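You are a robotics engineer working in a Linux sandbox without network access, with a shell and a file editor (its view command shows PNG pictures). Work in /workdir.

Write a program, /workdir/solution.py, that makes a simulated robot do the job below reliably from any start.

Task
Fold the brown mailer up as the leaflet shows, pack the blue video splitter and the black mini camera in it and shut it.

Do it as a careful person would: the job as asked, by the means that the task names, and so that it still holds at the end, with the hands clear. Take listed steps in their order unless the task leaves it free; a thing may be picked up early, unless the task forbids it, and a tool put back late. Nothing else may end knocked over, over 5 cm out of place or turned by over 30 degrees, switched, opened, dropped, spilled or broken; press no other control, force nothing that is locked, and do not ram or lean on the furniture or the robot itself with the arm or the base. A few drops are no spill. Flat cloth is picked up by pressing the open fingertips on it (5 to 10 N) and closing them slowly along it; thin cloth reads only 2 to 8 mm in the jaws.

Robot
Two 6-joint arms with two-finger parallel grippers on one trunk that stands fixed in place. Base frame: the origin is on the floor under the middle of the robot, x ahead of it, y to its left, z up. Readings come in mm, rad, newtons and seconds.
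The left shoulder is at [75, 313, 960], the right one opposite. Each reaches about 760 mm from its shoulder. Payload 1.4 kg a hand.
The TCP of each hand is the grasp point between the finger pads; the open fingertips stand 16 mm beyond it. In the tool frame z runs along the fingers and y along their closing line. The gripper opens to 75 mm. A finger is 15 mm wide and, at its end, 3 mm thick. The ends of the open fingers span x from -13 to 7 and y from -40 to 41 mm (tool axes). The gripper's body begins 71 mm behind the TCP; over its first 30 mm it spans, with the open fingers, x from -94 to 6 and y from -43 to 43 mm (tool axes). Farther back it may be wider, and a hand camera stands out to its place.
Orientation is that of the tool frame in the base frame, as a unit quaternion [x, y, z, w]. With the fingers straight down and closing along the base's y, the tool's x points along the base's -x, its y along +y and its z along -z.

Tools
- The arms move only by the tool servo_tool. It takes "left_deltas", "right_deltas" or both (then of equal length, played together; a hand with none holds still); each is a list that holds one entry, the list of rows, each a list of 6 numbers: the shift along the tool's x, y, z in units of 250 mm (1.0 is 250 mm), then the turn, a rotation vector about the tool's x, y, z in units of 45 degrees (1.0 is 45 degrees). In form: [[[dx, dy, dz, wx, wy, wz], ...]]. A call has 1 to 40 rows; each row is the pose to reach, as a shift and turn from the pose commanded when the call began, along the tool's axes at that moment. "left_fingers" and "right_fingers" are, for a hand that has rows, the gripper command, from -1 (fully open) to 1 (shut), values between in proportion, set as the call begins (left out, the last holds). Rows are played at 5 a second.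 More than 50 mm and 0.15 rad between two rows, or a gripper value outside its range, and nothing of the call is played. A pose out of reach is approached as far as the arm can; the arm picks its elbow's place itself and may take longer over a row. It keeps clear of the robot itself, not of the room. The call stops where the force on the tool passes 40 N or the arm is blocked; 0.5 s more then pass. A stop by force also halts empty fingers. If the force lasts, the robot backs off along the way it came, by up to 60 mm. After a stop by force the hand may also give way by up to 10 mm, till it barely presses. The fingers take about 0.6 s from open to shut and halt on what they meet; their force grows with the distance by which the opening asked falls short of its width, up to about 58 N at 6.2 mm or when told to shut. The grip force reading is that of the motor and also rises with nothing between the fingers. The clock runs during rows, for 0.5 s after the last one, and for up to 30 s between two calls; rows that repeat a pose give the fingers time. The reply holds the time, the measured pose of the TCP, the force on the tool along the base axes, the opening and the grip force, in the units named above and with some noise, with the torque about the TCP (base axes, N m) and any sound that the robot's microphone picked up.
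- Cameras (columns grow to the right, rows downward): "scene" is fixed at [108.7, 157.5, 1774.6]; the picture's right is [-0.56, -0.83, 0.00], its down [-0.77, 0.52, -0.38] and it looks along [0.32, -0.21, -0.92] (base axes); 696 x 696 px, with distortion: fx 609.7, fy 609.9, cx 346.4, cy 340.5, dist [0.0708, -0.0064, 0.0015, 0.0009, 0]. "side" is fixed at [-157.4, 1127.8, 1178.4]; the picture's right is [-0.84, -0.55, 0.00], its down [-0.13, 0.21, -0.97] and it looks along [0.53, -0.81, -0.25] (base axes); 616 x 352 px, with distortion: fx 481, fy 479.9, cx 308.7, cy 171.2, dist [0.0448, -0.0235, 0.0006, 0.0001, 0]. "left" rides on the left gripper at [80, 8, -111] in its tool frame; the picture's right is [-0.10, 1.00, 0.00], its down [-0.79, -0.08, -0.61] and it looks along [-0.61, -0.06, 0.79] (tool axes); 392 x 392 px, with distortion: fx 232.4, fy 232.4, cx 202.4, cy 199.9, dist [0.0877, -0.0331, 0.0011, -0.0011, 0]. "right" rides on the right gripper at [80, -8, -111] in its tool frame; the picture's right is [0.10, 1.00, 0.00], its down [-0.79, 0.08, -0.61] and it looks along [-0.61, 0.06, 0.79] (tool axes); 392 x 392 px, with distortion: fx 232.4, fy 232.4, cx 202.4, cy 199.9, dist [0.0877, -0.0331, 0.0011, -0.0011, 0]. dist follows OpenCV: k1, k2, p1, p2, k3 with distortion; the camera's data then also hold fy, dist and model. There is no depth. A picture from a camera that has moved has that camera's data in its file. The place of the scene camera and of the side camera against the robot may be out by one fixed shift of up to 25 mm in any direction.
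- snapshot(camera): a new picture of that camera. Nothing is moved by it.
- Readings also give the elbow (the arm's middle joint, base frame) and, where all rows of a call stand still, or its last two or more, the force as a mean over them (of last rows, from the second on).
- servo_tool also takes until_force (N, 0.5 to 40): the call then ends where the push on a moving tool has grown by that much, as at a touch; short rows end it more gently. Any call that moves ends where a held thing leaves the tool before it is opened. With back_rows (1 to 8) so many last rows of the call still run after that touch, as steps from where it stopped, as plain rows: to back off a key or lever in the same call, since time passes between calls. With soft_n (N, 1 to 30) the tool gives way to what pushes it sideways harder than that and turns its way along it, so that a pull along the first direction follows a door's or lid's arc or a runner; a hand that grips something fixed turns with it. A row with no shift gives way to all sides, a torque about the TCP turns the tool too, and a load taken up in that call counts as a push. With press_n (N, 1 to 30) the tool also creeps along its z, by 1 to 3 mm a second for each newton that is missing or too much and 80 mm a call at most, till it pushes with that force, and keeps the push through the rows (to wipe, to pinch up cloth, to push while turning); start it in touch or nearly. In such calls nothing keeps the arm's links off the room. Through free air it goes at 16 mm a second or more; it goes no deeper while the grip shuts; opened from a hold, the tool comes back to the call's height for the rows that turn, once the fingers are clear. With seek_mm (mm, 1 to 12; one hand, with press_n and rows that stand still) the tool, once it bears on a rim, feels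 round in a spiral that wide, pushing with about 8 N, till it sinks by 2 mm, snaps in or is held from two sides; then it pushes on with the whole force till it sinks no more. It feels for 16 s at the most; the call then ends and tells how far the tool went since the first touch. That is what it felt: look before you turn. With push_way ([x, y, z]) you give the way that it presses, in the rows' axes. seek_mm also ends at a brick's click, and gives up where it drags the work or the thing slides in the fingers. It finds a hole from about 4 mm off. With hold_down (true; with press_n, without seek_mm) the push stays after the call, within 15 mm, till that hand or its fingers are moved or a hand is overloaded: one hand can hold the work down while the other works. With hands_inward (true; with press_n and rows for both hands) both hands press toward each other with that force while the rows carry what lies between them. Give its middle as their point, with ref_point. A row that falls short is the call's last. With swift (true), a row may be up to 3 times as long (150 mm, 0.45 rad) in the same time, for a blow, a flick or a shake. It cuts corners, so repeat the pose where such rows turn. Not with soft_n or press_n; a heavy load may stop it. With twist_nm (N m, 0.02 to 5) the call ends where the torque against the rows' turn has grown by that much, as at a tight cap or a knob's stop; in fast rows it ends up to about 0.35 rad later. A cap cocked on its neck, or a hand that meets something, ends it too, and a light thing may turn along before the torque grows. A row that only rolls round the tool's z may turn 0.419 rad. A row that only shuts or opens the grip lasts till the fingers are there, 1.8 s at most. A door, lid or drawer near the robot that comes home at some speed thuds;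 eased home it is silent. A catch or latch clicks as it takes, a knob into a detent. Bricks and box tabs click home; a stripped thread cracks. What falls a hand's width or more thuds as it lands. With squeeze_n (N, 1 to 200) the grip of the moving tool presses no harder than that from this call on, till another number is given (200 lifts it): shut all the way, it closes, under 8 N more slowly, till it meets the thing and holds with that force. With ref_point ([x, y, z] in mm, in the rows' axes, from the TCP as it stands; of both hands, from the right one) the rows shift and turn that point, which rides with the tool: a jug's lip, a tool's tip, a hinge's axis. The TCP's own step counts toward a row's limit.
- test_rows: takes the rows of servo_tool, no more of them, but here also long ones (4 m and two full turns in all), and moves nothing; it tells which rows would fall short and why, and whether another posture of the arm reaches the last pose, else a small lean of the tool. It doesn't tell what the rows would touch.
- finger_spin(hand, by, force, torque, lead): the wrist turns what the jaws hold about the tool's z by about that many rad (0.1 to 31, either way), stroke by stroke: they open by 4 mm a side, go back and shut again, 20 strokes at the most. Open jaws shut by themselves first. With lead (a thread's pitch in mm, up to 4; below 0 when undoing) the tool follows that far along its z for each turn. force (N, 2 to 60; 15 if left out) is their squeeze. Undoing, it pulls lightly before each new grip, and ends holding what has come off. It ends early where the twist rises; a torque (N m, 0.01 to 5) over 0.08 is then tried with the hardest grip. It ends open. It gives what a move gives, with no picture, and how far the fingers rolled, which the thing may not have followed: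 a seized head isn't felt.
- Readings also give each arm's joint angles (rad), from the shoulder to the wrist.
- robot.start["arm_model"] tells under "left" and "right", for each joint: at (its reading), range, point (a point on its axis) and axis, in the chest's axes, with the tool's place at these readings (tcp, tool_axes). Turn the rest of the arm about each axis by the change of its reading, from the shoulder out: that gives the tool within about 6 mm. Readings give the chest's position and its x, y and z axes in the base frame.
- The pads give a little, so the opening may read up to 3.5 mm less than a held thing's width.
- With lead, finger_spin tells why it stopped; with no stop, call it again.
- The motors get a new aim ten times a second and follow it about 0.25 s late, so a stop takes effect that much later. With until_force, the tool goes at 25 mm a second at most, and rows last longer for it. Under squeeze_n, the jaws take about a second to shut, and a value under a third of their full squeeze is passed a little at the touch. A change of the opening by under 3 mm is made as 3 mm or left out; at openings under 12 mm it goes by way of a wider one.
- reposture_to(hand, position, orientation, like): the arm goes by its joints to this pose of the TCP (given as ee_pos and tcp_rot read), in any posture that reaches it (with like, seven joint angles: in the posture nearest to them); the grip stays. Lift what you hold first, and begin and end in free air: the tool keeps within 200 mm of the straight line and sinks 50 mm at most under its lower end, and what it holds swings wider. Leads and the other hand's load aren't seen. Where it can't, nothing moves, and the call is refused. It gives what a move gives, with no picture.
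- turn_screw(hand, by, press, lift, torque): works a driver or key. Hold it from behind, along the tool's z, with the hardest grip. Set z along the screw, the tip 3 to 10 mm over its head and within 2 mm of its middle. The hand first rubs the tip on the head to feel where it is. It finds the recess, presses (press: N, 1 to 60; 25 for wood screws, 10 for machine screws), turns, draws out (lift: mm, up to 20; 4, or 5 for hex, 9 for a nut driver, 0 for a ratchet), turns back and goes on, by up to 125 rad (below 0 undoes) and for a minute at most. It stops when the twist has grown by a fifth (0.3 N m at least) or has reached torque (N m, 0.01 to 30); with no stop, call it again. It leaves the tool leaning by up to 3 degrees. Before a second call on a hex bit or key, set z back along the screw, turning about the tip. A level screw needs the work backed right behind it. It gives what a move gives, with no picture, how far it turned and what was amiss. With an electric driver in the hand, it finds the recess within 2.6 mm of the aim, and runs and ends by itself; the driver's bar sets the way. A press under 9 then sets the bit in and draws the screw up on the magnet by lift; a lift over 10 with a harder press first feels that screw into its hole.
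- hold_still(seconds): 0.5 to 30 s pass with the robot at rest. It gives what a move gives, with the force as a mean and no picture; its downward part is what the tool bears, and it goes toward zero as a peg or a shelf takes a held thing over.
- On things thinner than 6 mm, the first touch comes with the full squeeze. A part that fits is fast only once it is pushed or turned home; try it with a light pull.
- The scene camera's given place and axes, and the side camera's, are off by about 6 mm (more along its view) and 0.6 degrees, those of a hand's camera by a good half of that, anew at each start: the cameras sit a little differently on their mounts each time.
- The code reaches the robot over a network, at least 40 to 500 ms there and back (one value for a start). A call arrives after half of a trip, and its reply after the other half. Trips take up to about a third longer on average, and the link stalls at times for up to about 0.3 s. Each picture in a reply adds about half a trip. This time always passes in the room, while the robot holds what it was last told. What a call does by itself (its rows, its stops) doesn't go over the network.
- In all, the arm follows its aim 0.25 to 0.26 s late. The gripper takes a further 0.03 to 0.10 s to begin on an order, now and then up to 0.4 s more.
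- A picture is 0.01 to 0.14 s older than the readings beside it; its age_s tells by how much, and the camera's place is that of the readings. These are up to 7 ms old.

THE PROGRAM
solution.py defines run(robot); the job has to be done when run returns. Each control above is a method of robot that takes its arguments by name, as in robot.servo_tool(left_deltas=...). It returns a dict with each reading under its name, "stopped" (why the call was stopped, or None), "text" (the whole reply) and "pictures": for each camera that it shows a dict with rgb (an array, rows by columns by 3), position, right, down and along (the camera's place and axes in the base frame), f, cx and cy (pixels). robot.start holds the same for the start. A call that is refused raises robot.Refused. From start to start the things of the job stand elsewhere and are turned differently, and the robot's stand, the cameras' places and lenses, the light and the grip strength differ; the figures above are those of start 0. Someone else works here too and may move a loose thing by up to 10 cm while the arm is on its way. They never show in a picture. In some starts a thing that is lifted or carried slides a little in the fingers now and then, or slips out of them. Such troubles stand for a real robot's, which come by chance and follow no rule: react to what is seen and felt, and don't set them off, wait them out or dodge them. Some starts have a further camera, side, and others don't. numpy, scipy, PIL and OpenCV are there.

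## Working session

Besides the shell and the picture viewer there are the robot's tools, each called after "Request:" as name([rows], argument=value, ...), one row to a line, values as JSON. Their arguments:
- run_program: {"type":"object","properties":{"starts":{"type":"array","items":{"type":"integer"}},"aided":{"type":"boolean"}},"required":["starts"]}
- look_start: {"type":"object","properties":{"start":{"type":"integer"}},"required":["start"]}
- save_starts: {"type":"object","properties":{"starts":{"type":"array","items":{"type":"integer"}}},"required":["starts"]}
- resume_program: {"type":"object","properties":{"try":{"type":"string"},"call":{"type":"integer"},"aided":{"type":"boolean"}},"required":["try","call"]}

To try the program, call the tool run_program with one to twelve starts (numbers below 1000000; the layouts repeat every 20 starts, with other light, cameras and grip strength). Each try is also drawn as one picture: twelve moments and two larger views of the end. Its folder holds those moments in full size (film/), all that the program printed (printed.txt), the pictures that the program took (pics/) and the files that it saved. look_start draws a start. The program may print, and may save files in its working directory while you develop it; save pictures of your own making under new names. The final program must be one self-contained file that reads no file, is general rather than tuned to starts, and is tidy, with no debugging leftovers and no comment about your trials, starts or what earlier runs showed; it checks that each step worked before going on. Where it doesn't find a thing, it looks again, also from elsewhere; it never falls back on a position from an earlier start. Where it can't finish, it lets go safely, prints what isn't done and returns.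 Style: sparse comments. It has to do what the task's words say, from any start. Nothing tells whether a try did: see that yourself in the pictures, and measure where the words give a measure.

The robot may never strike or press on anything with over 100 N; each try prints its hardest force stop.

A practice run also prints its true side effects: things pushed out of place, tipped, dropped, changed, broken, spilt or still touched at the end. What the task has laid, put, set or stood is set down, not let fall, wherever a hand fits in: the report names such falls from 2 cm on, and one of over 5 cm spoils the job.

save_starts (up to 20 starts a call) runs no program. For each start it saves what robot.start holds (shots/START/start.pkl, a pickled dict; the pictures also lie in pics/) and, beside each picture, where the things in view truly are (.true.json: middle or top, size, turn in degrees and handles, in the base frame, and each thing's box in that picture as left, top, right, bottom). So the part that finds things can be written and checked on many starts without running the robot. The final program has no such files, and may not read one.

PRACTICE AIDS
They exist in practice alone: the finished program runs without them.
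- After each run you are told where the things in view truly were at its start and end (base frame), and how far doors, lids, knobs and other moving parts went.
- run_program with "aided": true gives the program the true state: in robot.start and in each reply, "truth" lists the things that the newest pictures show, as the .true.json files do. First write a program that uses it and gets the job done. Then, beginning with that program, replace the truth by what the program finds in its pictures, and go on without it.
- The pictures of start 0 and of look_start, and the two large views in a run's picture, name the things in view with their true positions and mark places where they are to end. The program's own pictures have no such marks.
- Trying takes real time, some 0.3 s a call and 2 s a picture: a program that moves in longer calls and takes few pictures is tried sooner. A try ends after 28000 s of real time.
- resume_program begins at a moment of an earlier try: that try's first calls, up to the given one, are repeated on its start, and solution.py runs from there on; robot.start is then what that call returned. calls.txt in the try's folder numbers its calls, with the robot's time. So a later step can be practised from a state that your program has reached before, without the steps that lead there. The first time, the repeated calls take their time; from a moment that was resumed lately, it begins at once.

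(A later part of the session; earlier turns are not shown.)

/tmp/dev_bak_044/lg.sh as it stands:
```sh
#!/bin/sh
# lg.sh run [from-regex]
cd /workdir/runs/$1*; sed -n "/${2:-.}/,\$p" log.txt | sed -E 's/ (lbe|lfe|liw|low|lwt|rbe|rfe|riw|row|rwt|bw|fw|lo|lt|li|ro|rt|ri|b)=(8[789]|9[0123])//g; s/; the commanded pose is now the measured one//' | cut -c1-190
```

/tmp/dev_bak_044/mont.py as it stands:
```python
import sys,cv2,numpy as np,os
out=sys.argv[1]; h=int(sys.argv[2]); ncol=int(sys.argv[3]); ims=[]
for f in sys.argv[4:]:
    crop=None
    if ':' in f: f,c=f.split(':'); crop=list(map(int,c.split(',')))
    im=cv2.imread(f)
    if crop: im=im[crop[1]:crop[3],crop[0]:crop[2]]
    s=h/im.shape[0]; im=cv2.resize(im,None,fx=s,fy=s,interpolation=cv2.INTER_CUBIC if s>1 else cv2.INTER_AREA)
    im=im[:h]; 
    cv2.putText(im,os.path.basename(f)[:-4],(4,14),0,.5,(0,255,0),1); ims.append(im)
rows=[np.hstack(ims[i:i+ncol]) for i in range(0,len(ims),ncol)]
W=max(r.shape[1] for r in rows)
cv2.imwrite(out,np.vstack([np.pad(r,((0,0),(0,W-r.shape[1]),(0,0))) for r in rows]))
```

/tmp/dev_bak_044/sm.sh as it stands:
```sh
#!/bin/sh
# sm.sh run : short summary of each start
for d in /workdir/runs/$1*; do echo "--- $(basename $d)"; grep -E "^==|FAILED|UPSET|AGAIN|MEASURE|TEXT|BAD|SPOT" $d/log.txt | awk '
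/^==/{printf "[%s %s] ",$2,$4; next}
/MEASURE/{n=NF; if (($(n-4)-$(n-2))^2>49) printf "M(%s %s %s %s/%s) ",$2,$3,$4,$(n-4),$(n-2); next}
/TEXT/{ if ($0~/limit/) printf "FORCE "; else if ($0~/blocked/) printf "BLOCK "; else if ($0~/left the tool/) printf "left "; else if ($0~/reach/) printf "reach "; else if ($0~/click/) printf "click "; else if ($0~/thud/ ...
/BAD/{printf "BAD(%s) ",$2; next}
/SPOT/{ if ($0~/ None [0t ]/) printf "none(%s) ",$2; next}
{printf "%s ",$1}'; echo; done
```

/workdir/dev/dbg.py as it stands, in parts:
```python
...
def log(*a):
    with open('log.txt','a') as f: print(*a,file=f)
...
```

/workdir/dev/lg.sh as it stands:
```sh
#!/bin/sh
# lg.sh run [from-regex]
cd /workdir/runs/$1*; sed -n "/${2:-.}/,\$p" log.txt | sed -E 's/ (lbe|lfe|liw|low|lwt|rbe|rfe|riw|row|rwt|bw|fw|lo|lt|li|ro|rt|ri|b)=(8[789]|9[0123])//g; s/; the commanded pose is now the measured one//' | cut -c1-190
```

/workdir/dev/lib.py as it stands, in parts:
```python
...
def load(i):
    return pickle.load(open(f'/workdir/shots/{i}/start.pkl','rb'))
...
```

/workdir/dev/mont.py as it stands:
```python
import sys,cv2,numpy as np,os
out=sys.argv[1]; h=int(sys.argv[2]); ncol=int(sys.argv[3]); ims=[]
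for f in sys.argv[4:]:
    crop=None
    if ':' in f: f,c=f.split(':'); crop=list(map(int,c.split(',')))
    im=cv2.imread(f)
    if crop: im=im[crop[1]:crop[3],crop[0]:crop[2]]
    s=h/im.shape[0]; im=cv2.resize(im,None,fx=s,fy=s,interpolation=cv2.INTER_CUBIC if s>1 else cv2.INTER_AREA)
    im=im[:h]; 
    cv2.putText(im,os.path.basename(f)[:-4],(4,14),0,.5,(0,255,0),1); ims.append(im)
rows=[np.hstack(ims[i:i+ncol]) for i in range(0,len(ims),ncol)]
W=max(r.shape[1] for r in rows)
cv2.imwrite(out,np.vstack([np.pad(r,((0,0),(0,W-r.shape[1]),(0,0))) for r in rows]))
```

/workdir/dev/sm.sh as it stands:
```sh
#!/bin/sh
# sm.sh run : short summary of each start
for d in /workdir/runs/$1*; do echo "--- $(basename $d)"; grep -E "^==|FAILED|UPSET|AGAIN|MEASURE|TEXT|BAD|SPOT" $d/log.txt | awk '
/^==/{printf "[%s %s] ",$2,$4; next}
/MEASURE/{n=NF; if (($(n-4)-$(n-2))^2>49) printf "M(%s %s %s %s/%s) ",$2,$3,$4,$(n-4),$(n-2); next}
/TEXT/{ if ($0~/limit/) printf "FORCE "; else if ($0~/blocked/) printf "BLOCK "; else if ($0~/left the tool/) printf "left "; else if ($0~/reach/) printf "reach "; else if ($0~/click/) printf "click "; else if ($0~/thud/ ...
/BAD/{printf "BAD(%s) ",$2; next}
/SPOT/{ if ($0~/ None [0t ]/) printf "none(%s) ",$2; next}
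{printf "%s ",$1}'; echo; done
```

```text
truly, at the start (base frame, mm): brown mailer middle [315.0, 52.0, 741.0], turned -102.0 degrees; blue video splitter middle [575.0, -218.0, 750.0], turned 172.0 degrees; brown mailer inside top [319.0, 51.0, 743.0], turned -102.0 degrees; black mini camera middle [561.0, 218.0, 751.0], turned 52.0 degrees; folded work shorts middle [358.0, 528.0, 764.0], turned -89.0 degrees; folded work shorts middle [352.0, 520.0, 748.0], turned -91.0 degrees; top tool cabinet drawer middle [501.0, -650.0, 872.0], slid to 0.0 (shut 0.0, open 375.0); brown mailer left inner wall middle [361.0, 264.0, 741.0], turned to 0.0 degrees (shut 90.0, open 0.0); brown mailer left wall top middle [353.0, 228.0, 741.0], turned to 0.0 degrees (shut 90.0, open 0.0); brown mailer left front ear middle [253.0, 200.0, 741.0], turned to -0.0 degrees (shut 90.0, open 0.0); second tool cabinet drawer middle [501.0, -650.0, 779.0], slid to 0.0 (shut 0.0, open 375.0); brown mailer left outer wall middle [345.0, 191.0, 741.0], turned to -0.0 degrees (shut 90.0, open 0.0); brown mailer right inner wall middle [269.0, -160.0, 741.0], turned to 0.0 degrees (shut 90.0, open 0.0); brown mailer right wall top middle [277.0, -124.0, 741.0], turned to 0.0 degrees (shut 90.0, open 0.0); brown mailer left back ear middle [432.0, 161.0, 741.0], turned to 0.0 degrees (shut 90.0, open 0.0)
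truly, at the end (base frame, mm): brown mailer middle [374.0, 60.0, 741.0], turned -94.0 degrees; blue video splitter middle [393.0, 40.0, 753.0], turned -98.0 degrees; brown mailer inside top [378.0, 59.0, 743.0], turned -94.0 degrees; black mini camera middle [399.0, 120.0, 754.0], turned -96.0 degrees; folded work shorts middle [358.0, 528.0, 764.0], turned -89.0 degrees; folded work shorts middle [352.0, 520.0, 748.0], turned -91.0 degrees; top tool cabinet drawer middle [501.0, -650.0, 872.0], slid to 0.0 (shut 0.0, open 375.0); brown mailer left wall top middle [381.0, 165.0, 810.0], turned to 89.3 degrees (shut 90.0, open 0.0); brown mailer left front ear middle [348.0, 167.0, 774.0], turned to 89.5 degrees (shut 90.0, open 0.0); brown mailer left outer wall middle [381.0, 168.0, 776.0], turned to 89.6 degrees (shut 90.0, open 0.0); brown mailer left inner wall middle [381.0, 161.0, 776.0], turned to 90.1 degrees (shut 90.0, open 0.0); brown mailer left lid wing middle [382.0, 157.0, 782.0], turned to 89.1 degrees (shut 90.0, open 0.0); second tool cabinet drawer middle [501.0, -650.0, 779.0], slid to 0.0 (shut 0.0, open 375.0); brown mailer left back ear middle [413.0, 163.0, 774.0], turned to 89.5 degrees (shut 90.0, open 0.0)
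truly, parts that move: top tool cabinet drawer slides from 0 (shut) to 375 (open) mm: 0 at the start, 0 to 0 on the way, 0 at the end; brown mailer left inner wall turns from 90 (shut) to 0 (open) degrees: 0 at the start, 0 to 108.9 on the way, 90.1 at the end; brown mailer left wall top turns from 90 (shut) to 0 (open) degrees: 0 at the start, 0 to 97.9 on the way, 89.3 at the end; brown mailer left front ear turns from 90 (shut) to 0 (open) degrees: -0 at the start, -77.4 to 172 on the way, 89.5 at the end; second tool cabinet drawer slides from 0 (shut) to 375 (open) mm: 0 at the start, 0 to 0 on the way, 0 at the end; brown mailer left outer wall turns from 90 (shut) to 0 (open) degrees: -0 at the start, -0 to 90.4 on the way, 89.6 at the end; brown mailer right inner wall turns from 90 (shut) to 0 (open) degrees: 0 at the start, 0 to 112.3 on the way, 91.2 at the end; brown mailer right wall top turns from 90 (shut) to 0 (open) degrees: 0 at the start, 0 to 98.2 on the way, 89.1 at the end
The mailer is packed and shut.

start 331: the program ran to its end; ended at 572 s after 319 calls; force stops 0; side effects: none; picture: runs/044_start331/film.png
truly, at the start (base frame, mm): brown mailer middle [290.0, -87.0, 741.0], turned -80.0 degrees; blue video splitter middle [498.0, -282.0, 750.0], turned -8.0 degrees; brown mailer inside top [294.0, -86.0, 743.0], turned -80.0 degrees; black mini camera middle [403.0, 159.0, 751.0], turned 109.0 degrees; brown mailer left outer wall middle [264.0, 53.0, 741.0], turned to -0.0 degrees (shut 90.0, open 0.0); brown mailer left wall top middle [257.0, 90.0, 741.0], turned to 0.0 degrees (shut 90.0, open 0.0); brown mailer left back ear middle [356.0, 59.0, 741.0], turned to 0.0 degrees (shut 90.0, open 0.0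); brown mailer left inner wall middle [251.0, 126.0, 741.0], turned to 0.0 degrees (shut 90.0, open 0.0); brown mailer left front ear middle [176.0, 26.0, 741.0], turned to -0.0 degrees (shut 90.0, open 0.0); brown mailer back wall middle [382.0, -70.0, 741.0], turned to -0.0 degrees (shut 90.0, open 0.0); brown mailer front wall middle [199.0, -104.0, 741.0], turned to 0.0 degrees (shut 90.0, open 0.0); brown mailer left lid wing middle [449.0, 67.0, 741.0], turned to 0.0 degrees (shut 90.0, open 0.0); brown mailer lid middle [471.0, -53.0, 741.0], turned to -0.0 degrees (shut 90.0, open 0.0); brown mailer right back ear middle [404.0, -199.0, 741.0], turned to 0.0 degrees (shut 90.0, open 0.0); brown mailer right outer wall middle [316.0, -227.0, 741.0], turned to -0.0 degrees (shut 90.0, open 0.0); brown mailer right front ear middle [224.0, -233.0, 741.0], turned to -0.0 degrees (shut 90.0, open 0.0)
truly, at the end (base frame, mm): brown mailer middle [395.0, -9.0, 741.0], turned -97.0 degrees; blue video splitter middle [410.0, -36.0, 753.0], turned 84.0 degrees; brown mailer inside top [399.0, -9.0, 743.0], turned -97.0 degrees; black mini camera middle [419.0, 51.0, 754.0], turned 82.0 degrees; folded work shorts middle [358.0, 428.0, 764.0], turned -89.0 degrees; folded work shorts middle [352.0, 419.0, 748.0], turned -91.0 degrees; top tool cabinet drawer middle [501.0, -750.0, 872.0], slid to 0.0 (shut 0.0, open 375.0)
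truly, parts that move: brown mailer left outer wall turns from 90 (shut) to 0 (open) degrees: -0 at the start, -0 to 90.4 on the way, 89.6 at the end; brown mailer left wall top turns from 90 (shut) to 0 (open) degrees: 0 at the start, 0 to 98.1 on the way, 89.3 at the end; brown mailer left back ear turns from 90 (shut) to 0 (open) degrees: 0 at the start, 0 to 172 on the way, 89.5 at the end; brown mailer left inner wall turns from 90 (shut) to 0 (open) degrees: 0 at the start, 0 to 106.3 on the way, 89.8 at the end; brown mailer left front ear turns from 90 (shut) to 0 (open) degrees: -0 at the start, -42.9 to 172 on the way, 89.5 at the end; brown mailer back wall turns from 90 (shut) to 0 (open) degrees: -0 at the start, -0 to 91.7 on the way, 91.1 at the end; brown mailer front wall turns from 90 (shut) to 0 (open) degrees: 0 at the start, 0 to 150.7 on the way, 89.3 at the end; brown mailer left lid wing turns from 90 (shut) to 0 (open) degrees: 0 at the start, -2.1 to 101.5 on the way, 89.1 at the end
The mailer is packed and shut.

start 322: the program ran to its end; ended at 569 s after 325 calls; force stops 3, the hardest at 40 N; side effects: none; picture: runs/044_start322/film.png
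truly, at the start (base frame, mm): brown mailer middle [278.0, 110.0, 741.0], turned -84.0 degrees; blue video splitter middle [457.0, -160.0, 750.0], turned -155.0 degrees; brown mailer inside top [282.0, 111.0, 743.0], turned -84.0 degrees; black mini camera middle [500.0, 337.0, 751.0], turned -38.0 degrees; folded work shorts middle [358.0, 578.0, 764.0], turned -89.0 degrees; top tool cabinet drawer middle [501.0, -600.0, 872.0], slid to 0.0 (shut 0.0, open 375.0); folded work shorts middle [352.0, 569.0, 748.0], turned -91.0 degrees; brown mailer left inner wall middle [254.0, 326.0, 741.0], turned to 0.0 degrees (shut 90.0, open 0.0); second tool cabinet drawer middle [501.0, -600.0, 779.0], slid to 0.0 (shut 0.0, open 375.0); brown mailer left wall top middle [258.0, 289.0, 741.0], turned to 0.0 degrees (shut 90.0, open 0.0); brown mailer right inner wall middle [303.0, -105.0, 741.0], turned to 0.0 degrees (shut 90.0, open 0.0); brown mailer left outer wall middle [262.0, 252.0, 741.0], turned to -0.0 degrees (shut 90.0, open 0.0); brown mailer right wall top middle [299.0, -68.0, 741.0], turned to 0.0 degrees (shut 90.0, open 0.0); brown mailer left front ear middle [172.0, 231.0, 741.0], turned to -0.0 degrees (shut 90.0, open 0.0); third tool cabinet drawer middle [501.0, -600.0, 685.0], slid to 0.0 (shut 0.0, open 375.0); brown mailer left back ear middle [355.0, 251.0, 741.0], turned to 0.0 degrees (shut 90.0, open 0.0)
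truly, at the end (base frame, mm): brown mailer middle [390.0, 99.0, 741.0], turned -84.0 degrees; blue video splitter middle [411.0, 81.0, 753.0], turned -84.0 degrees; brown mailer inside top [394.0, 99.0, 743.0], turned -84.0 degrees; black mini camera middle [401.0, 162.0, 754.0], turned -86.0 degrees; folded work shorts middle [358.0, 578.0, 764.0], turned -89.0 degrees; folded work shorts middle [352.0, 569.0, 748.0], turned -91.0 degrees; top tool cabinet drawer middle [501.0, -600.0, 872.0], slid to 0.0 (shut 0.0, open 375.0); second tool cabinet drawer middle [501.0, -600.0, 779.0], slid to 0.0 (shut 0.0, open 375.0); brown mailer left wall top middle [380.0, 203.0, 810.0], turned to 88.0 degrees (shut 90.0, open 0.0); brown mailer left front ear middle [347.0, 200.0, 774.0], turned to 89.5 degrees (shut 90.0, open 0.0); brown mailer left outer wall middle [380.0, 207.0, 776.0], turned to 89.6 degrees (shut 90.0, open 0.0); brown mailer left inner wall middle [381.0, 200.0, 776.0], turned to 91.3 degrees (shut 90.0, open 0.0); brown mailer left lid wing middle [382.0, 196.0, 782.0], turned to 89.1 degrees (shut 90.0, open 0.0); brown mailer left back ear middle [412.0, 206.0, 774.0], turned to 89.5 degrees (shut 90.0, open 0.0); third tool cabinet drawer middle [501.0, -600.0, 685.0], slid to 0.0 (shut 0.0, open 375.0)
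truly, parts that move: top tool cabinet drawer slides from 0 (shut) to 375 (open) mm: 0 at the start, 0 to 0 on the way, 0 at the end; brown mailer left inner wall turns from 90 (shut) to 0 (open) degrees: 0 at the start, 0 to 108 on the way, 91.3 at the end; second tool cabinet drawer slides from 0 (shut) to 375 (open) mm: 0 at the start, 0 to 0 on the way, 0 at the end; brown mailer left wall top turns from 90 (shut) to 0 (open) degrees: 0 at the start, 0 to 97.9 on the way, 88 at the end; brown mailer right inner wall turns from 90 (shut) to 0 (open) degrees: 0 at the start, 0 to 108.7 on the way, 89.7 at the end; brown mailer left outer wall turns from 90 (shut) to 0 (open) degrees: -0 at the start, -0.2 to 90.4 on the way, 89.6 at the end; brown mailer right wall top turns from 90 (shut) to 0 (open) degrees: 0 at the start, 0 to 98.1 on the way, 90.7 at the end; brown mailer left front ear turns from 90 (shut) to 0 (open) degrees: -0 at the start, -78.4 to 172 on the way, 89.5 at the end
The mailer is packed and shut.
```

```bash
cd /workdir/dev && sh sm.sh 044 | sed -E 's/M\((left|right) (left|right) outer 2[0-9]\/nan\) //g; s/M\(scene lid [0-9 ]*\/nan\)//; s/none\(scene\) //g; s/\[(survey|clearC|earL|fears) [0-9]*\] \[/[/g' | cut -c1-520; sh lg.sh 044_start314 "== clearC" | cut -c1-170
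```

```text
--- 044_start312
[clearC 10] [clearS 15] [earR 16] [square 41] [front 74] [hold 108] [sides 130] FORCE click click [splitter 182] [camera 199] [wings 216] [flap 235] [tuckw 248] AGAIN [shut 265] AGAIN  [end 291] 
--- 044_start313
[clearC 10] AGAIN [clearS 29] [earR 30] [square 55] [front 88] [hold 122] [sides 144] click click BLOCK [splitter 193] [camera 212] [wings 229] M(right right wing 63/54) [flap 248] [tuckw 261] AGAIN [shut 278] AGAIN  [end 304] 
--- 044_start314
[clearC 10] AGAIN FAILED [fail 29] UPSET FORCE [end 35] 
--- 044_start315
[clearC 10] [clearS 15] [earR 16] [square 41] [front 74] [hold 108] [sides 130] BLOCK BLOCK BLOCK BLOCK BLOCK BLOCK BLOCK BLOCK BLOCK BLOCK FAILED [fail 181] UPSET [end 188] 
--- 044_start316
[clearC 10] AGAIN [clearS 29] AGAIN [earR 44] [square 69] [front 102] [hold 136] [sides 158] click click [splitter 206] [camera 223] [wings 240] [flap 259] [tuckw 272] AGAIN [shut 289] AGAIN  [end 315] 
--- 044_start317
[clearC 10] AGAIN [clearS 29] AGAIN [earR 41] [square 66] [front 99] FORCE UPSET AGAIN [hold 140] [sides 162] click click [splitter 210] AGAIN AGAIN AGAIN AGAIN AGAIN none(right) AGAIN none(right) FAILED [fail 283] UPSET [end 290] 
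--- 044_start318
[clearC 10] AGAIN [clearS 29] [earR 30] [square 55] [front 88] [hold 122] [sides 144] click click BLOCK [splitter 193] [camera 210] [wings 229] [flap 248] M(right flap -0 -0/52) AGAIN UPSET AGAIN FAILED [fail 282] UPSET [end 289] 
--- 044_start319
[clearC 10] [clearS 15] AGAIN [earR 30] [square 55] [front 88] [hold 122] FORCE UPSET AGAIN BAD(left) BAD(left) BAD(scene) BAD(scene) BAD(scene) M(scene back 0 0/41) M(left back 0 0/41) BAD(right) BAD(scene) UPSET BAD(right) BAD(scene) UPSET BAD(right) BAD(scene) UPSET BAD(right) BAD(scene) FAILED [fail 172] UPSET [end 179] 
--- 044_start320
[clearC 10] AGAIN [clearS 29] AGAIN [earR 44] [square 69] [front 102] [hold 136] [sides 158] click click [splitter 206] [camera 223] [wings 240] [flap 259] [tuckw 272] AGAIN [shut 289] AGAIN  [end 315] 
--- 044_start322
[clearC 10] [clearS 15] AGAIN [earR 30] [square 55] [front 88] [hold 122] [sides 144] click click BLOCK [splitter 193] BLOCK UPSET BLOCK UPSET FORCE UPSET FORCE UPSET FORCE UPSET AGAIN [camera 233] [wings 250] [flap 269] [tuckw 282] AGAIN [shut 299] AGAIN  [end 325] 
--- 044_start328
[clearC 10] AGAIN [clearS 29] [earR 30] [square 57] [front 90] FORCE UPSET AGAIN [hold 131] [sides 153] click click [splitter 201] [camera 218] [wings 235] [flap 254] [tuckw 267] AGAIN [shut 284] left AGAIN  [end 312] 
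--- 044_start331
[clearC 10] AGAIN [clearS 31] AGAIN [earR 46] [square 71] [front 104] [hold 138] [sides 160] click click [splitter 208] [camera 225] [wings 244] [flap 263] [tuckw 276] AGAIN [shut 293] AGAIN  [end 319] 
== clearC call 10 wall 19
route:11 #11 16s L -209,-48,247 e0,-1,2 F1,0,-1 w75/0 l=-0 @342,9,-75
park:6 #12 18s L -482,-25,242 e1,-1,-3 F0,-2,-2 w75/0 l=-0 @342,9,-75
route:11 #13 21s R 176,-152,247 e-1,-0,2 F-1,1,1 w75/0  @342,9,-75
park:6 #14 23s R 425,-270,243 e1,0,-2 F-2,-1,0 w75/0  @342,9,-75
  SPOT scene the mini camera  492,289,47 0.94 0.93 0.93 0.47 true [('486,288,751', 45.0, 0)] local -232,210,0
  GRIP room,az,pitch,roll,jaws 38,155,5,0,75
  GRIP room,az,pitch,roll,jaws 38,137,5,0,75
unpark:3 #16 26s L -208,-49,246 e2,-2,1 F-2,-0,-1 w75/0 l=-0 @342,9,-75
route:11 #17 29s L -240,206,67 e-1,0,-0 F-1,-4,0 w75/0 l=-0 @342,9,-75
  SPOT left the mini camera  492,292,45 0.95 0.95 0.95 0.94 true [('486,288,751', 45.0, 0)] local -235,211,0
pick:17 #19 32s L -238,208,2 e-0,-2,0 F-0,0,3 w75/0 l=-0 @342,9,-75
pick:18 #20 34s L -238,210,1 e-0,0,-1 F-1,-3,3 w39/56 l=-0 @342,9,-75
pick:23 #21 36s L -244,206,64 e-2,-2,-3 F1,0,-1 w39/55 l=-0 @342,9,-75
route:11 #22 37s L -255,246,44 e-1,-2,-3 F-1,-5,-1 w39/55 l=-0 @342,9,-75
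put:9 #23 40s L -254,247,2 e-0,-1,1 F-1,-3,5 w39/55 l=-0 @342,9,-75
put:12 #24 41s L -255,244,3 e-1,-4,-1 F1,2,-1 w50/0 l=-0 @342,9,-75
put:13 #25 43s L -255,247,56 e-1,-1,-1 F2,3,-2 w50/0 l=-0 @342,9,-75
  AGAIN clearC
park:4 #26 44s L -256,244,123 e0,-1,1 F-0,-2,-2 w50/0 l=-0 @342,9,-75
route:11 #27 47s L -208,-48,246 e1,-1,1 F1,2,2 w75/0 l=-0 @342,9,-75
park:6 #28 49s L -484,-24,244 e-1,0,-1 F1,-2,-1 w75/0  @342,9,-75
  SPOT scene the mini camera  401,-408,64 0.95 0.94 0.94 0.94 true [('520,315,751', 65.0, 0)] local 417,-60,0
  GRIP room,az,pitch,roll,jaws 38,155,5,0,75
  GRIP room,az,pitch,roll,jaws -925,126,45,0,75
FAILED
== fail call 29 wall 68
  UPSET ('left', 'right')
back_off:5 #30 52s L -484,-24,244 e0,0,0 F1,0,-1 w75/0 | R 425,-269,243 e-1,1,-0 F2,-0,2 w75/0  @342,9,-75
back_off:6 #31 53s L -493,-8,272 e-8,16,-2 F1,-3,-2 w75/0 | R 443,-257,271 e18,12,-3 F-1,-1,-2 w75/0  @342,9,-75
back_off:7 #32 54s L -502,11,292 e-18,36,-2 F0,-2,-2 w75/0 | R 461,-247,290 e36,23,-3 F-1,-1,-2 w75/0  @342,9,-75
route:11 #33 60s L -210,-49,246 e-0,-2,1 F-1,0,-2 w75/0 l=-0 @342,9,-75
park:6 #34 62s L -484,-23,245 e-1,1,-0 F1,-1,-2 w75/0  @342,9,-75
   TEXT ['stopped in row 15 (right hand): the force on the tool passed its limit at 44 N (the readings are from after the stop); the commanded pose is now the m']
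route:11 #35 66s R 325,-75,202 e0,0,0 F-1,2,1 w75/0  @342,9,-75
== end call 35 wall 93
```

```bash
cd /workdir/runs && ls 044_start314/pics | tail -8; python3 ../dev/mont.py /tmp/a.png 600 2 $(ls 044_start314/pics/*scene.png | tail -1) $(ls 044_start314/film/* | tail -1)
```

```text
012_right.json
012_right.png
018_scene.json
018_scene.png
022_left.json
022_left.png
036_scene.json
036_scene.png
```

View /tmp/a.png

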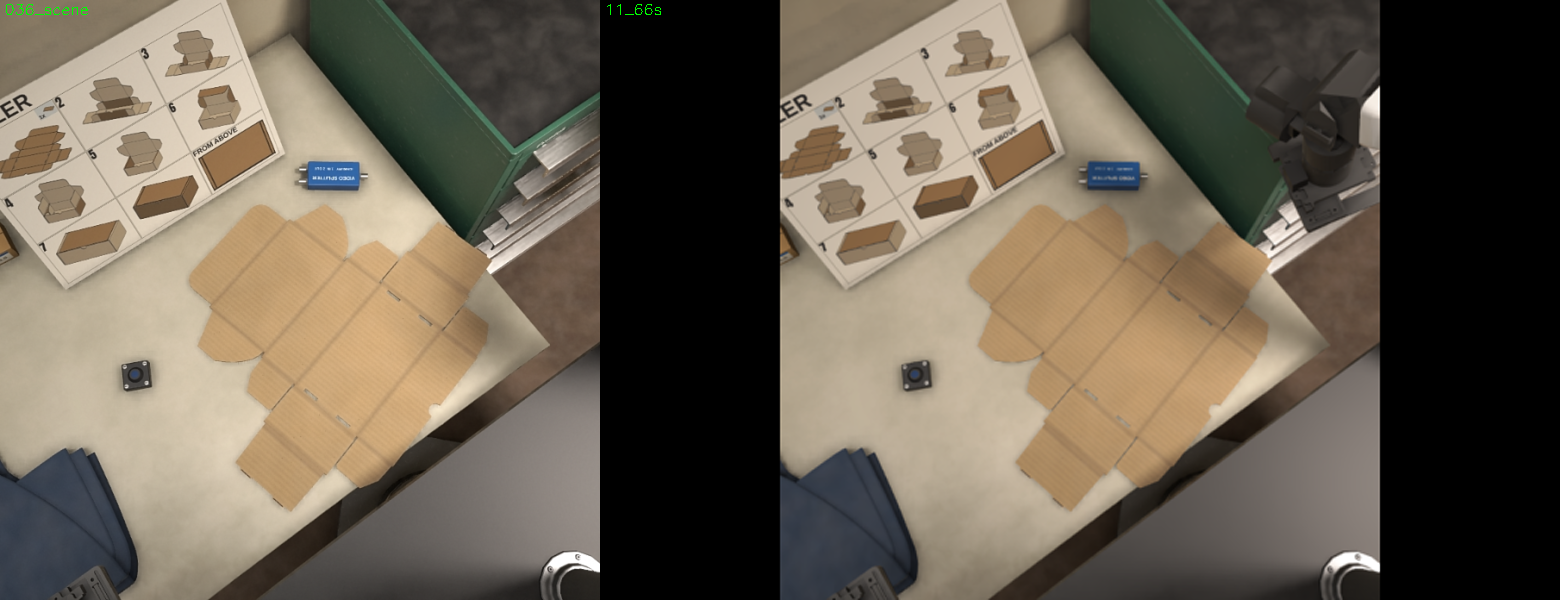

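```bash
cd /workdir/dev && sh lg.sh 044_start315 "== hold" | sed -E 's/ (lbe|rbe|lfe|rfe)=9[0-9]//g; s/ l=-?[01] / /' | grep -v "^  see" | head -48 | cut -c1-175
```

```text
== hold call 108 wall 622
take:2 #109 228s L -105,56,84 e-0,-2,-2 F1,2,1 w44/0 bw=45 @427,57,-94
take:4 #111 230s L -104,56,45 e1,-1,1 F-1,1,1 w44/0 bw=45 @427,57,-94
take:5 #112 232s L -105,55,42 e0,-3,-1 F0,1,2 w2/59 bw=45 @427,57,-94
leave_fron:2 #113 233s R 68,-58,41 e-1,-1,-1 F0,2,3 w2/59 bw=45 @427,57,-94
leave_fron:3 #114 235s R 69,-59,40 e-1,-2,-2 F2,1,1 w45/0 bw=45 @427,57,-94
leave_fron:4 #115 237s R 66,-57,111 e-3,0,-0 F2,-2,-3 w45/0 bw=45 @427,57,-94
take:2 #116 241s R 108,51,84 e3,-1,-2 F2,-4,0 w45/0 bw=45 @427,57,-94
take:4 #118 243s R 106,58,43 e1,-1,-0 F-2,2,1 w45/0 bw=45 @427,57,-94
take:5 #119 245s R 105,59,43 e-0,1,-1 F-0,-0,1 w2/59 bw=45 @427,57,-94
raise_back:12 #120 248s L -103,30,35 e2,2,5 F0,2,6 w2/58 | R 104,31,37 e-1,2,7 F-1,2,6 w2/59 @419,54,-92 tilt 4
raise_back:15 #121 250s R 107,27,34 e2,-1,3 F-1,0,0 w24/0 bw=53 @402,55,-91
raise_back:17 #122 251s R 106,26,29 e1,-1,-0 F0,-0,-2 w24/0 bw=53 @402,55,-91
raise_back:18 #123 253s R 104,26,29 e-1,-2,-0 F-1,0,-1 w2/59 bw=53 @402,55,-91
rock:9 #124 257s L -80,-10,28 e-2,0,2 F1,1,4 w2/59 | R 89,-9,151 e1,1,-3 F5,0,0 w2/58 bw=54 low=36 @366,32,-91 tilt 37
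rock:10 #125 259s L -98,29,32 e7,1,3 F-1,-2,2 w2/59 | R 112,27,28 e7,-0,-1 F-0,-1,5 w2/60 bw=54 low=15 @404,46,-91
rock:9 #126 263s L -85,-10,152 e3,1,-2 F-2,1,2 w2/60 | R 80,-11,25 e2,-0,-0 F-1,0,4 w2/59 bw=54 low=15 row=36 @367,76,-91 tilt 37
rock:10 #127 265s L -111,28,33 e-6,1,3 F-1,-1,6 w2/59 | R 98,24,29 e-7,-3,0 F0,-2,0 w2/59 bw=53 low=15 row=15 @402,64,-92
hold_back_:10 #128 267s R 98,21,26 e-7,-6,-3 F-0,-1,12 w2/59 bw=53 low=15 row=15 @402,64,-92
leave_ear:4 #129 268s L -108,26,30 e-3,-2,0 F0,-1,2 w35/0 bw=54 low=15 row=15 @402,64,-92
leave_ear:5 #130 270s L -103,-12,99 e2,-3,-0 F1,2,-0 w35/0 bw=54 low=15 row=15 @402,64,-92
== sides call 130 wall 752
side_wall:4 #131 273s L -215,-22,100 e0,-0,0 F0,-3,-0 w60/0 bw=54 low=15 row=15 @402,64,-92
  MEASURE left left outer 15 true 15 lead 21.0
lift:7 #133 275s L -228,-13,26 e-2,-1,-2 F1,-2,2 w60/0 bw=54 low=15 row=15 @402,64,-92
lift:8 #134 280s L -122,-15,120 e5,-3,-2 F-2,-0,-1 w60/1 bw=54 liw=8 low=61 lwt=8 row=15 @402,64,-91
lift:10 #135 282s L -160,-15,142 e-2,-0,1 F0,-0,-2 w60/0 bw=54 low=26 row=15 @402,64,-92
  MEASURE left left outer 25 true 26 lead 36.1
side_wall:16 #137 289s L -104,35,128 e5,3,2 F-1,1,1 w0/45 bw=54 liw=6 lwt=7 row=15 @402,63,-91
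side_wall:18 #138 291s L -78,39,102 e6,5,5 F-3,-1,4 w0/46 bw=54 liw=14 lwt=34 row=15 @402,63,-91
side_wall:19 #139 292s L -107,37,97 e4,3,3 F0,0,-0 w60/0 bw=54 liw=24 lwt=36 row=15 @402,63,-91
side_wall:20 #140 295s L -83,59,65 e17,25,27 F-0,-0,8 w60/0 bw=54 liw=85 lwt=14 row=15 @402,63,-91
side_wall:21 #141 296s L -87,61,66 e14,27,33 F-0,-1,9 w44/10 bw=54 liw=94 lwt=8 row=15 @402,63,-91
lock:6 #142 298s L -101,72,73 e4,38,41 F-1,3,7 w0/36 bw=54 liw=70 low=83 lwt=24 row=15 @404,63,-92
lock:7 #143 299s L -100,71,73 e5,37,41 F-1,3,7 w0/35 bw=54 liw=70 low=83 lwt=24 row=15 @404,63,-92
   TEXT ['stopped in row 8 (left hand): the arm was blocked']
lock:10 #144 302s L -103,78,76 e0,0,0 F-1,-2,3 w0/36 bw=54 liw=69 low=78 lwt=24 row=15 @407,63,-93
lock:10 #145 304s R 108,32,26 e-5,-4,-3 F-0,-2,12 w2/59 bw=54 liw=72 low=77 lwt=24 row=15 @406,63,-93
   TEXT ['stopped in row 27 (left hand): the arm was blocked']
lock:10 #146 310s L -100,83,75 e0,0,0 F-1,1,1 w0/35 bw=54 liw=71 low=68 lwt=25 row=15 @405,61,-91
lock:11 #147 312s R 108,32,26 e-5,-4,-3 F-1,-0,11 w2/59 bw=54 liw=76 low=66 lwt=26 row=15 @404,61,-91
lock:11 #148 314s L -97,79,70 e3,-5,-9 F1,1,-2 w0/36 bw=54 liw=69 low=69 lwt=24 row=15 @402,60,-90
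lock:12 #149 315s L -84,67,68 e21,33,35 F1,5,6 w30/1 bw=54 lbe=78 liw=81 low=73 lwt=18 row=15 @396,57,-87
lock:6 #150 317s L -80,65,67 e25,31,35 F2,4,7 w0/44 bw=54 lbe=78 liw=80 low=72 lwt=19 row=15 @395,57,-87
lock:7 #151 318s L -80,65,67 e25,31,35 F1,3,6 w0/44 bw=54 lbe=78 liw=81 low=72 lwt=19 row=15 @395,57,-87
   TEXT ['stopped in row 8 (left hand): the arm was blocked']
lock:10 #152 321s L -71,71,69 e0,0,0 F-1,-2,3 w0/44 bw=54 lbe=84 liw=79 low=75 lwt=20 row=15 @395,57,-87
lock:10 #153 323s R 107,31,26 e-6,-4,-3 F1,-2,11 w2/59 bw=54 lbe=84 liw=78 low=75 lwt=20 row=15 @395,57,-87
```

```bash
cd /workdir/dev && sh lg.sh 044_start319 "== hold" | sed -E 's/ (lbe|rbe|lfe|rfe)=9[0-9]//g; s/ l=-?[01] / /' | head -38 | cut -c1-175
```

```text
== hold call 122 wall 599
take:2 #123 233s L -104,56,84 e1,-1,-1 F-1,-1,1 w45/0 bw=45 @424,57,-91
  see left OK 126 150 pose 424.2,50.5,-92.1 moved -1.0,0.2,-0.7 f=90 b=46
take:4 #125 234s L -104,57,43 e1,-0,-1 F-1,-0,1 w45/0 bw=45 @424,57,-91
take:5 #126 236s L -105,54,39 e0,-3,-4 F-1,-3,1 w2/52 bw=45 @424,57,-91
leave_fron:2 #127 238s R 73,-61,39 e1,-2,-2 F0,0,4 w2/51 bw=45 @425,57,-91
leave_fron:3 #128 239s R 73,-61,39 e1,-2,-3 F0,-0,0 w45/0 bw=45 @425,57,-91
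leave_fron:4 #129 240s R 71,-60,112 e-0,-2,0 F1,-1,-2 w45/0 bw=45 @425,57,-91
take:2 #130 244s R 106,54,82 e1,-1,-3 F3,-6,-1 w45/0 bw=45 @424,57,-91
  see right OK 120 136 pose 424.8,49.4,-91.8 moved 0.6,-1.1,0.3 f=90 b=46
take:4 #132 246s R 106,58,42 e1,-0,-2 F0,-3,1 w45/0 bw=45 @424,57,-91
take:5 #133 248s R 106,58,41 e1,1,-2 F-1,1,2 w2/51 bw=45 @424,56,-90
raise_back:12 #134 251s L -104,27,29 e1,-1,-0 F1,3,1 w2/51 | R 104,31,34 e-1,3,4 F-0,2,2 w2/51 @412,57,-87 tilt 2
raise_back:15 #135 252s R 104,28,34 e-1,0,4 F-1,1,-0 w24/0 @412,57,-87 tilt 2
raise_back:17 #136 253s R 104,28,32 e-1,1,3 F0,-1,-1 w24/0 @412,57,-87 tilt 2
raise_back:18 #137 254s R 105,29,33 e-0,2,3 F1,-2,-0 w2/51 @413,57,-87 tilt 2
rock:9 #138 258s L -81,-14,22 e-3,-3,-4 F1,2,2 w2/50 | R 86,-12,150 e-2,-1,-5 F3,-1,1 w2/52 low=37 @373,39,-86 tilt 37
rock:10 #139 260s L -101,21,28 e4,-6,-1 F-1,-3,4 w2/51 | R 110,29,30 e5,2,1 F2,-3,8 w2/51 lbe=84 low=15 @410,49,-85 tilt 2
rock:9 #140 264s L -85,-6,157 e2,4,3 F-2,0,3 w2/50 | R 84,3,36 e6,14,11 F2,1,7 w2/51 lbe=86 low=15 row=36 @386,72,-82 tilt 37
   TEXT ['stopped in row 7 (left hand): the force on the tool passed its limit at 40 N (the readings are from after the stop); the commanded pose is now the mea']
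rock:10 #141 266s L -109,21,27 e0,0,0 F-1,1,0 w2/51 | R 100,26,30 e0,0,0 F-3,1,1 w2/52 low=15 row=15 @407,62,-86
  UPSET ('left', 'right')
back_off:5 #142 268s L -109,21,27 e-0,-0,0 F-1,1,-0 w30/0 | R 100,26,30 e0,0,-0 F-1,2,0 w30/0 bw=42 low=15 row=14 @406,61,-86 tilt 8
back_off:6 #143 269s L -108,0,49 e1,0,1 F0,2,-1 w30/0 | R 101,4,50 e0,-1,-1 F-2,2,-1 w30/0 bw=42 low=15 row=14 @406,61,-86 tilt 11
back_off:7 #144 271s L -107,0,143 e2,0,3 F-0,-0,-2 w30/0 | R 102,4,139 e1,-1,-1 F0,1,-1 w30/0 bw=41 low=15 row=14 @415,62,-86 tilt 36
  AGAIN hold
  see left BAD 96 258 pose 410.0,53.2,-90.0 moved 0.0,0.0,0.0 f=90 b=38 lo=14
  see left BAD 107 203 pose 410.0,53.2,-90.0 moved 0.0,0.0,0.0 f=90 b=3 lo=14
  see scene BAD 176 462 pose 410.0,53.2,-90.0 moved 0.0,0.0,0.0 f=90 b=3 lo=14
  see scene BAD 186 459 pose 410.0,53.2,-90.0 moved 0.0,0.0,0.0 f=90 b=3 lo=14
  see scene BAD 184 459 pose 410.0,53.2,-90.0 moved 0.0,0.0,0.0 f=90 lo=14
  MEASURE scene back 0 true 41 lead -2.7
  MEASURE left back 0 true 41 lead -2.7
take:2 #148 278s L -107,96,75 e-2,1,4 F-1,-4,-0 w45/0 bw=41 low=15 row=14 @415,62,-86 tilt 36
  see left OK 77 119 pose 409.0,58.1,-87.6 moved -1.0,4.9,2.4 f=90 b=6 lo=31
take:4 #150 279s L -107,91,29 e-2,-1,-3 F2,3,-0 w45/0 bw=41 low=15 row=14 @415,62,-86 tilt 36
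take:5 #151 281s L -107,89,27 e-2,-2,-5 F-0,-0,-0 w2/51 bw=41 low=15 row=14 @414,67,-87 tilt 36
take:2 #152 284s R 107,84,71 e2,-0,-3 F-0,-0,0 w45/0 bw=41 low=15 row=14 @414,67,-87 tilt 36
```

```bash
cd /workdir/dev && sh lg.sh 044_start315 "== hold" | grep "^  see" | head -2; for d in ../runs/04[34]_start*; do echo "$(basename $d | cut -c10-) $(sed -n '/== hold/,/== sides/p' $d/log.txt | grep -E '^raise_back' | sed -E 's/raise_back:([0-9]+) #[0-9]+ [0-9]+s /:\1 /; s/ (lbe|rbe|lfe|rfe|fw|l)=-?[0-9]+//g; s/ w[0-9]+\/-?[0-9]+//g; s/ F[-0-9]+,[-0-9]+,/ F/g; s/([LR]) -?[0-9]+,/\1 /g' | awk 'NR==1{printf "%s",$0} NR>1{ if ($1==":15") {s=$0; sub(/.* bw/,"bw",s); printf " >%s %s",$2,s} }')"; done | cut -c1-200
```

```text
  see left OK 124 150 pose 422.4,60.6,-92.6 moved -2.0,-0.3,-0.7 f=90 b=46
  see right OK 132 143 pose 422.8,60.6,-92.1 moved 0.4,-0.0,0.4 f=90 b=46
300 :12 L 29,33 e1,2,4 F5 | R 30,37 e-2,2,7 F6 bw=86 @410,94,-90 tilt 4 >R bw=88 @407,94,-89 tilt 2
301 :12 L 32,33 e2,4,4 F2 | R 33,37 e-2,5,7 F3 bw=87 @420,23,-87 tilt 3 >L bw=88 @417,23,-88 tilt 1 >R bw=88 @416,23,-88 tilt 1
302 :12 L 25,27 e-0,-2,-2 F0 | R 30,32 e-0,1,1 F5 bw=91 @411,100,-85 >R bw=91 @411,101,-85
303 :12 L 28,31 e2,1,2 F2 | R 32,34 e-1,4,4 F5 bw=89 @414,60,-87 tilt 2 >R bw=89 @413,60,-87 tilt 2
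304 :12 L 27,29 e3,-1,-0 F1 | R 30,32 e-1,2,2 F2 bw=89 @401,56,-88 tilt 2 >R bw=89 @401,56,-88 tilt 2
305 :12 L 29,32 e1,1,2 F3 | R 30,33 e-1,2,3 F2 bw=89 @414,61,-89 tilt 3 >R bw=89 @414,61,-89 tilt 2
306 :12 L 28,31 e2,0,1 F4 | R 27,32 e0,-1,2 F3 bw=89 @409,19,-89 tilt 2
307 :12 L 28,30 e3,0,0 F6 | R 28,31 e0,-0,1 F9 bw=88 @402,59,-90 tilt 1 >R bw=88 @402,59,-90 tilt 1
308 :12 L 27,30 e-1,0,1 F2 | R 24,32 e-0,-4,2 F4 bw=88 @399,54,-93 tilt 2 >R bw=88 @398,54,-92 tilt 1
309 :12 L 28,34 e2,0,4 F6 | R 27,31 e0,-0,2 F3 bw=88 @402,-15,-92 tilt 3 >L bw=88 @402,-15,-92 tilt 2
310 :12 L 27,35 e2,-0,7 F9 | R 30,35 e-0,2,5 F8 bw=86 @407,94,-87 tilt 4 >R bw=89 @403,95,-86 tilt 1
311 :12 L 30,30 e1,1,0 F3 | R 27,27 e-1,-1,-3 F0 bw=90 @417,-22,-93 tilt 1 >L bw=90 @417,-22,-93 tilt 1
312 :12 L 28,31 e2,1,2 F4 | R 31,35 e-1,2,4 F10 bw=88 @401,96,-88 tilt 3 >R bw=89 @399,97,-88 tilt 2
313 :12 L 32,35 e3,4,5 F4 | R 31,35 e-0,3,5 F4 bw=88 @429,-15,-90 tilt 2 >L bw=89 @423,-16,-89 tilt 1
314 
315 :12 L 30,35 e2,2,5 F6 | R 31,37 e-1,2,7 F6 bw=87 @419,54,-92 tilt 4 >R bw=53 @402,55,-91
316 :12 L 28,31 e1,1,2 F3 | R 32,38 e-2,4,8 F5 bw=87 @416,58,-88 tilt 4 >R bw=87 @416,58,-88 tilt 4
317 :12 L 27,30 e1,-0,0 F3 | R 29,34 e-1,0,3 F5 bw=88 @409,55,-89 tilt 2 >R bw=88 @409,55,-89 tilt 2
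318 :12 L 28,31 e1,1,2 F2 | R 30,33 e-2,2,3 F4 bw=90 @419,22,-88 tilt 1 >R bw=90 @419,22,-88 tilt 1
319 :12 L 27,29 e1,-1,-0 F1 | R 31,34 e-1,3,4 F2 bw=88 @412,57,-87 tilt 2 >R bw=88 @412,57,-87 tilt 2
320 :12 L 29,32 e-2,1,2 F2 | R 32,40 e-5,2,8 F6 bw=87 @411,96,-90 tilt 4 >R bw=88 @408,96,-90 tilt 2
322 :12 L 25,26 e1,-2,-3 F1 | R 28,31 e0,-1,-0 F4 bw=90 @412,99,-85 >R bw=90 @412,99,-85
328 :12 L 28,33 e2,0,4 F4 | R 23,32 e1,-5,2 F4 bw=87 @400,53,-94 tilt 3 >R bw=88 @399,54,-93 tilt 2
331 :12 L 31,35 e2,3,5 F4 | R 27,30 e1,-0,0 F1 bw=89 @421,-22,-94 tilt 2 >L bw=89 @420,-22,-93 tilt 2
```

```bash
cd /workdir/dev && cat > raw.py <<'E'
import pickle,sys,numpy as np,glob
np.set_printoptions(precision=1,suppress=True,linewidth=200)
R=pickle.load(open(glob.glob('/workdir/runs/'+sys.argv[1]+'*/log.pkl')[0],'rb'))
a,b=map(int,sys.argv[2].split('-'))
for r in R:
    if a<=r['n']<=b and r['call']!='snapshot':
        q=r['r']; o,T=r['frame']
        print(r['n'],q['time_s'],r['args'],*[f"\n    {h[0]} {(np.array(q[h+'_ee_pos'])-o)@T} F{np.array(q[h+'_ft_force'])@T} M{np.array(q[h+'_moment'])@T*10} w{q[h+'_gripper_width']} g{q[h+'_grasp_force']}" for h in('left','right')])
        ex=[l for l in q['text'].split('\n') if l and not l.startswith(('left_','right_','chest','time_s','left joints','right joints','stops so far','picture'))]
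        if ex: print('   ',ex)
E
python3 raw.py 044_start315 119-123; python3 raw.py 044_start319 140-142
```

```text
119 245.4 {'right_fingers': 1.0} 
    l [-93.9  61.8  59.4] F[-1.6 -0.7  1.9] M[-0.3 -0.   0.3] w2.0 g59.3 
    r [112.5  58.4  60.3] F[-0.4 -0.2  0.8] M[-0.   0.1  0. ] w2.0 g58.8
120 248.3 {} 
    l [-92.8  22.5  53.4] F[0.  1.5 5.8] M[-4.  -0.1  0. ] w2.0 g58.5 
    r [109.1  21.3  45.7] F[-1.2  1.5  6.5] M[-8.6 -2.  -1.8] w2.1 g58.8
121 249.7 {'right_fingers': 0.36} 
    l [-94.5  19.1  51. ] F[-0.7  0.4  3.4] M[-0.7 -1.   0.4] w2.1 g58.8 
    r [112.   17.8  42.6] F[-0.6  0.   0.3] M[ 0.2 -0.4 -0.1] w24.1 g0.1
122 251.0 {} 
    l [-94.4  19.1  51. ] F[-1.   0.4  3.2] M[-0.4 -1.2  0.5] w2.0 g58.9 
    r [111.3  18.2  40.5] F[ 0.1 -0.4 -2.2] M[ 0.5 -0.1  0.5] w24.1 g0.1
123 253.0 {'right_fingers': 1.0} 
    l [-94.4  19.   51. ] F[ 0.7 -0.4  3.9] M[-3.1 -0.5  0.7] w2.0 g59.1 
    r [110.   18.   40.5] F[-0.8  0.2 -0.7] M[ 3.4 -1.1  0.4] w2.1 g58.9
140 264.1 {} 
    l [-86.1 -17.7 165.3] F[-2.1  0.3  3.1] M[-2.6 -4.2  2.4] w2.2 g50.4 
    r [79.2 -9.4 52.4] F[1.6 0.8 6.6] M[-0.5 -3.6  1.3] w2.2 g50.9
141 266.5 {} 
    l [-116.3    8.6   35.7] F[-1.1  0.6  0. ] M[-0.9 -1.9  0. ] w2.2 g50.8 
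    r [86.9 15.2 45.8] F[-2.6  0.9  0.9] M[-2.2 -0.2  0.2] w2.2 g51.5
    ['stopped in row 7 (left hand): the force on the tool passed its limit at 40 N (the readings are from after the stop); the commanded pose is now the measured one']
142 268.3 {'left_fingers': 0.19999999999999996, 'right_fingers': 0.19999999999999996} 
    l [-116.4    8.5   35.8] F[-0.8  0.7 -0.3] M[ 0.1 -0.3  0. ] w30.2 g0.1 
    r [87.2 15.3 45.6] F[-0.7  1.9  0.4] M[-0.3 -0.3 -0.2] w30.2 g0.0
```

```bash
cd /workdir/runs && ls 044_start319/film 044_start315/film | tr '\n' ' '; python3 ../dev/mont.py /tmp/a.png 420 4 044_start315/fit110_left.png 044_start315/fit117_right.png $(ls 044_start319/fit145_left.png) $(ls 044_start319/fit146_scene.png)
```

```text
044_start315/film: 00_0s.png 01_16s.png 02_28s.png 03_53s.png 04_78s.png 05_102s.png 06_130s.png 07_162s.png 08_207s.png 09_263s.png 10_329s.png 11_406s.png  044_start319/film: 00_0s.png 01_14s.png 02_30s.png 03_50s.png 04_76s.png 05_105s.png 06_132s.png 07_168s.png 08_215s.png 09_255s.png 10_285s.png 11_323s.png 
```

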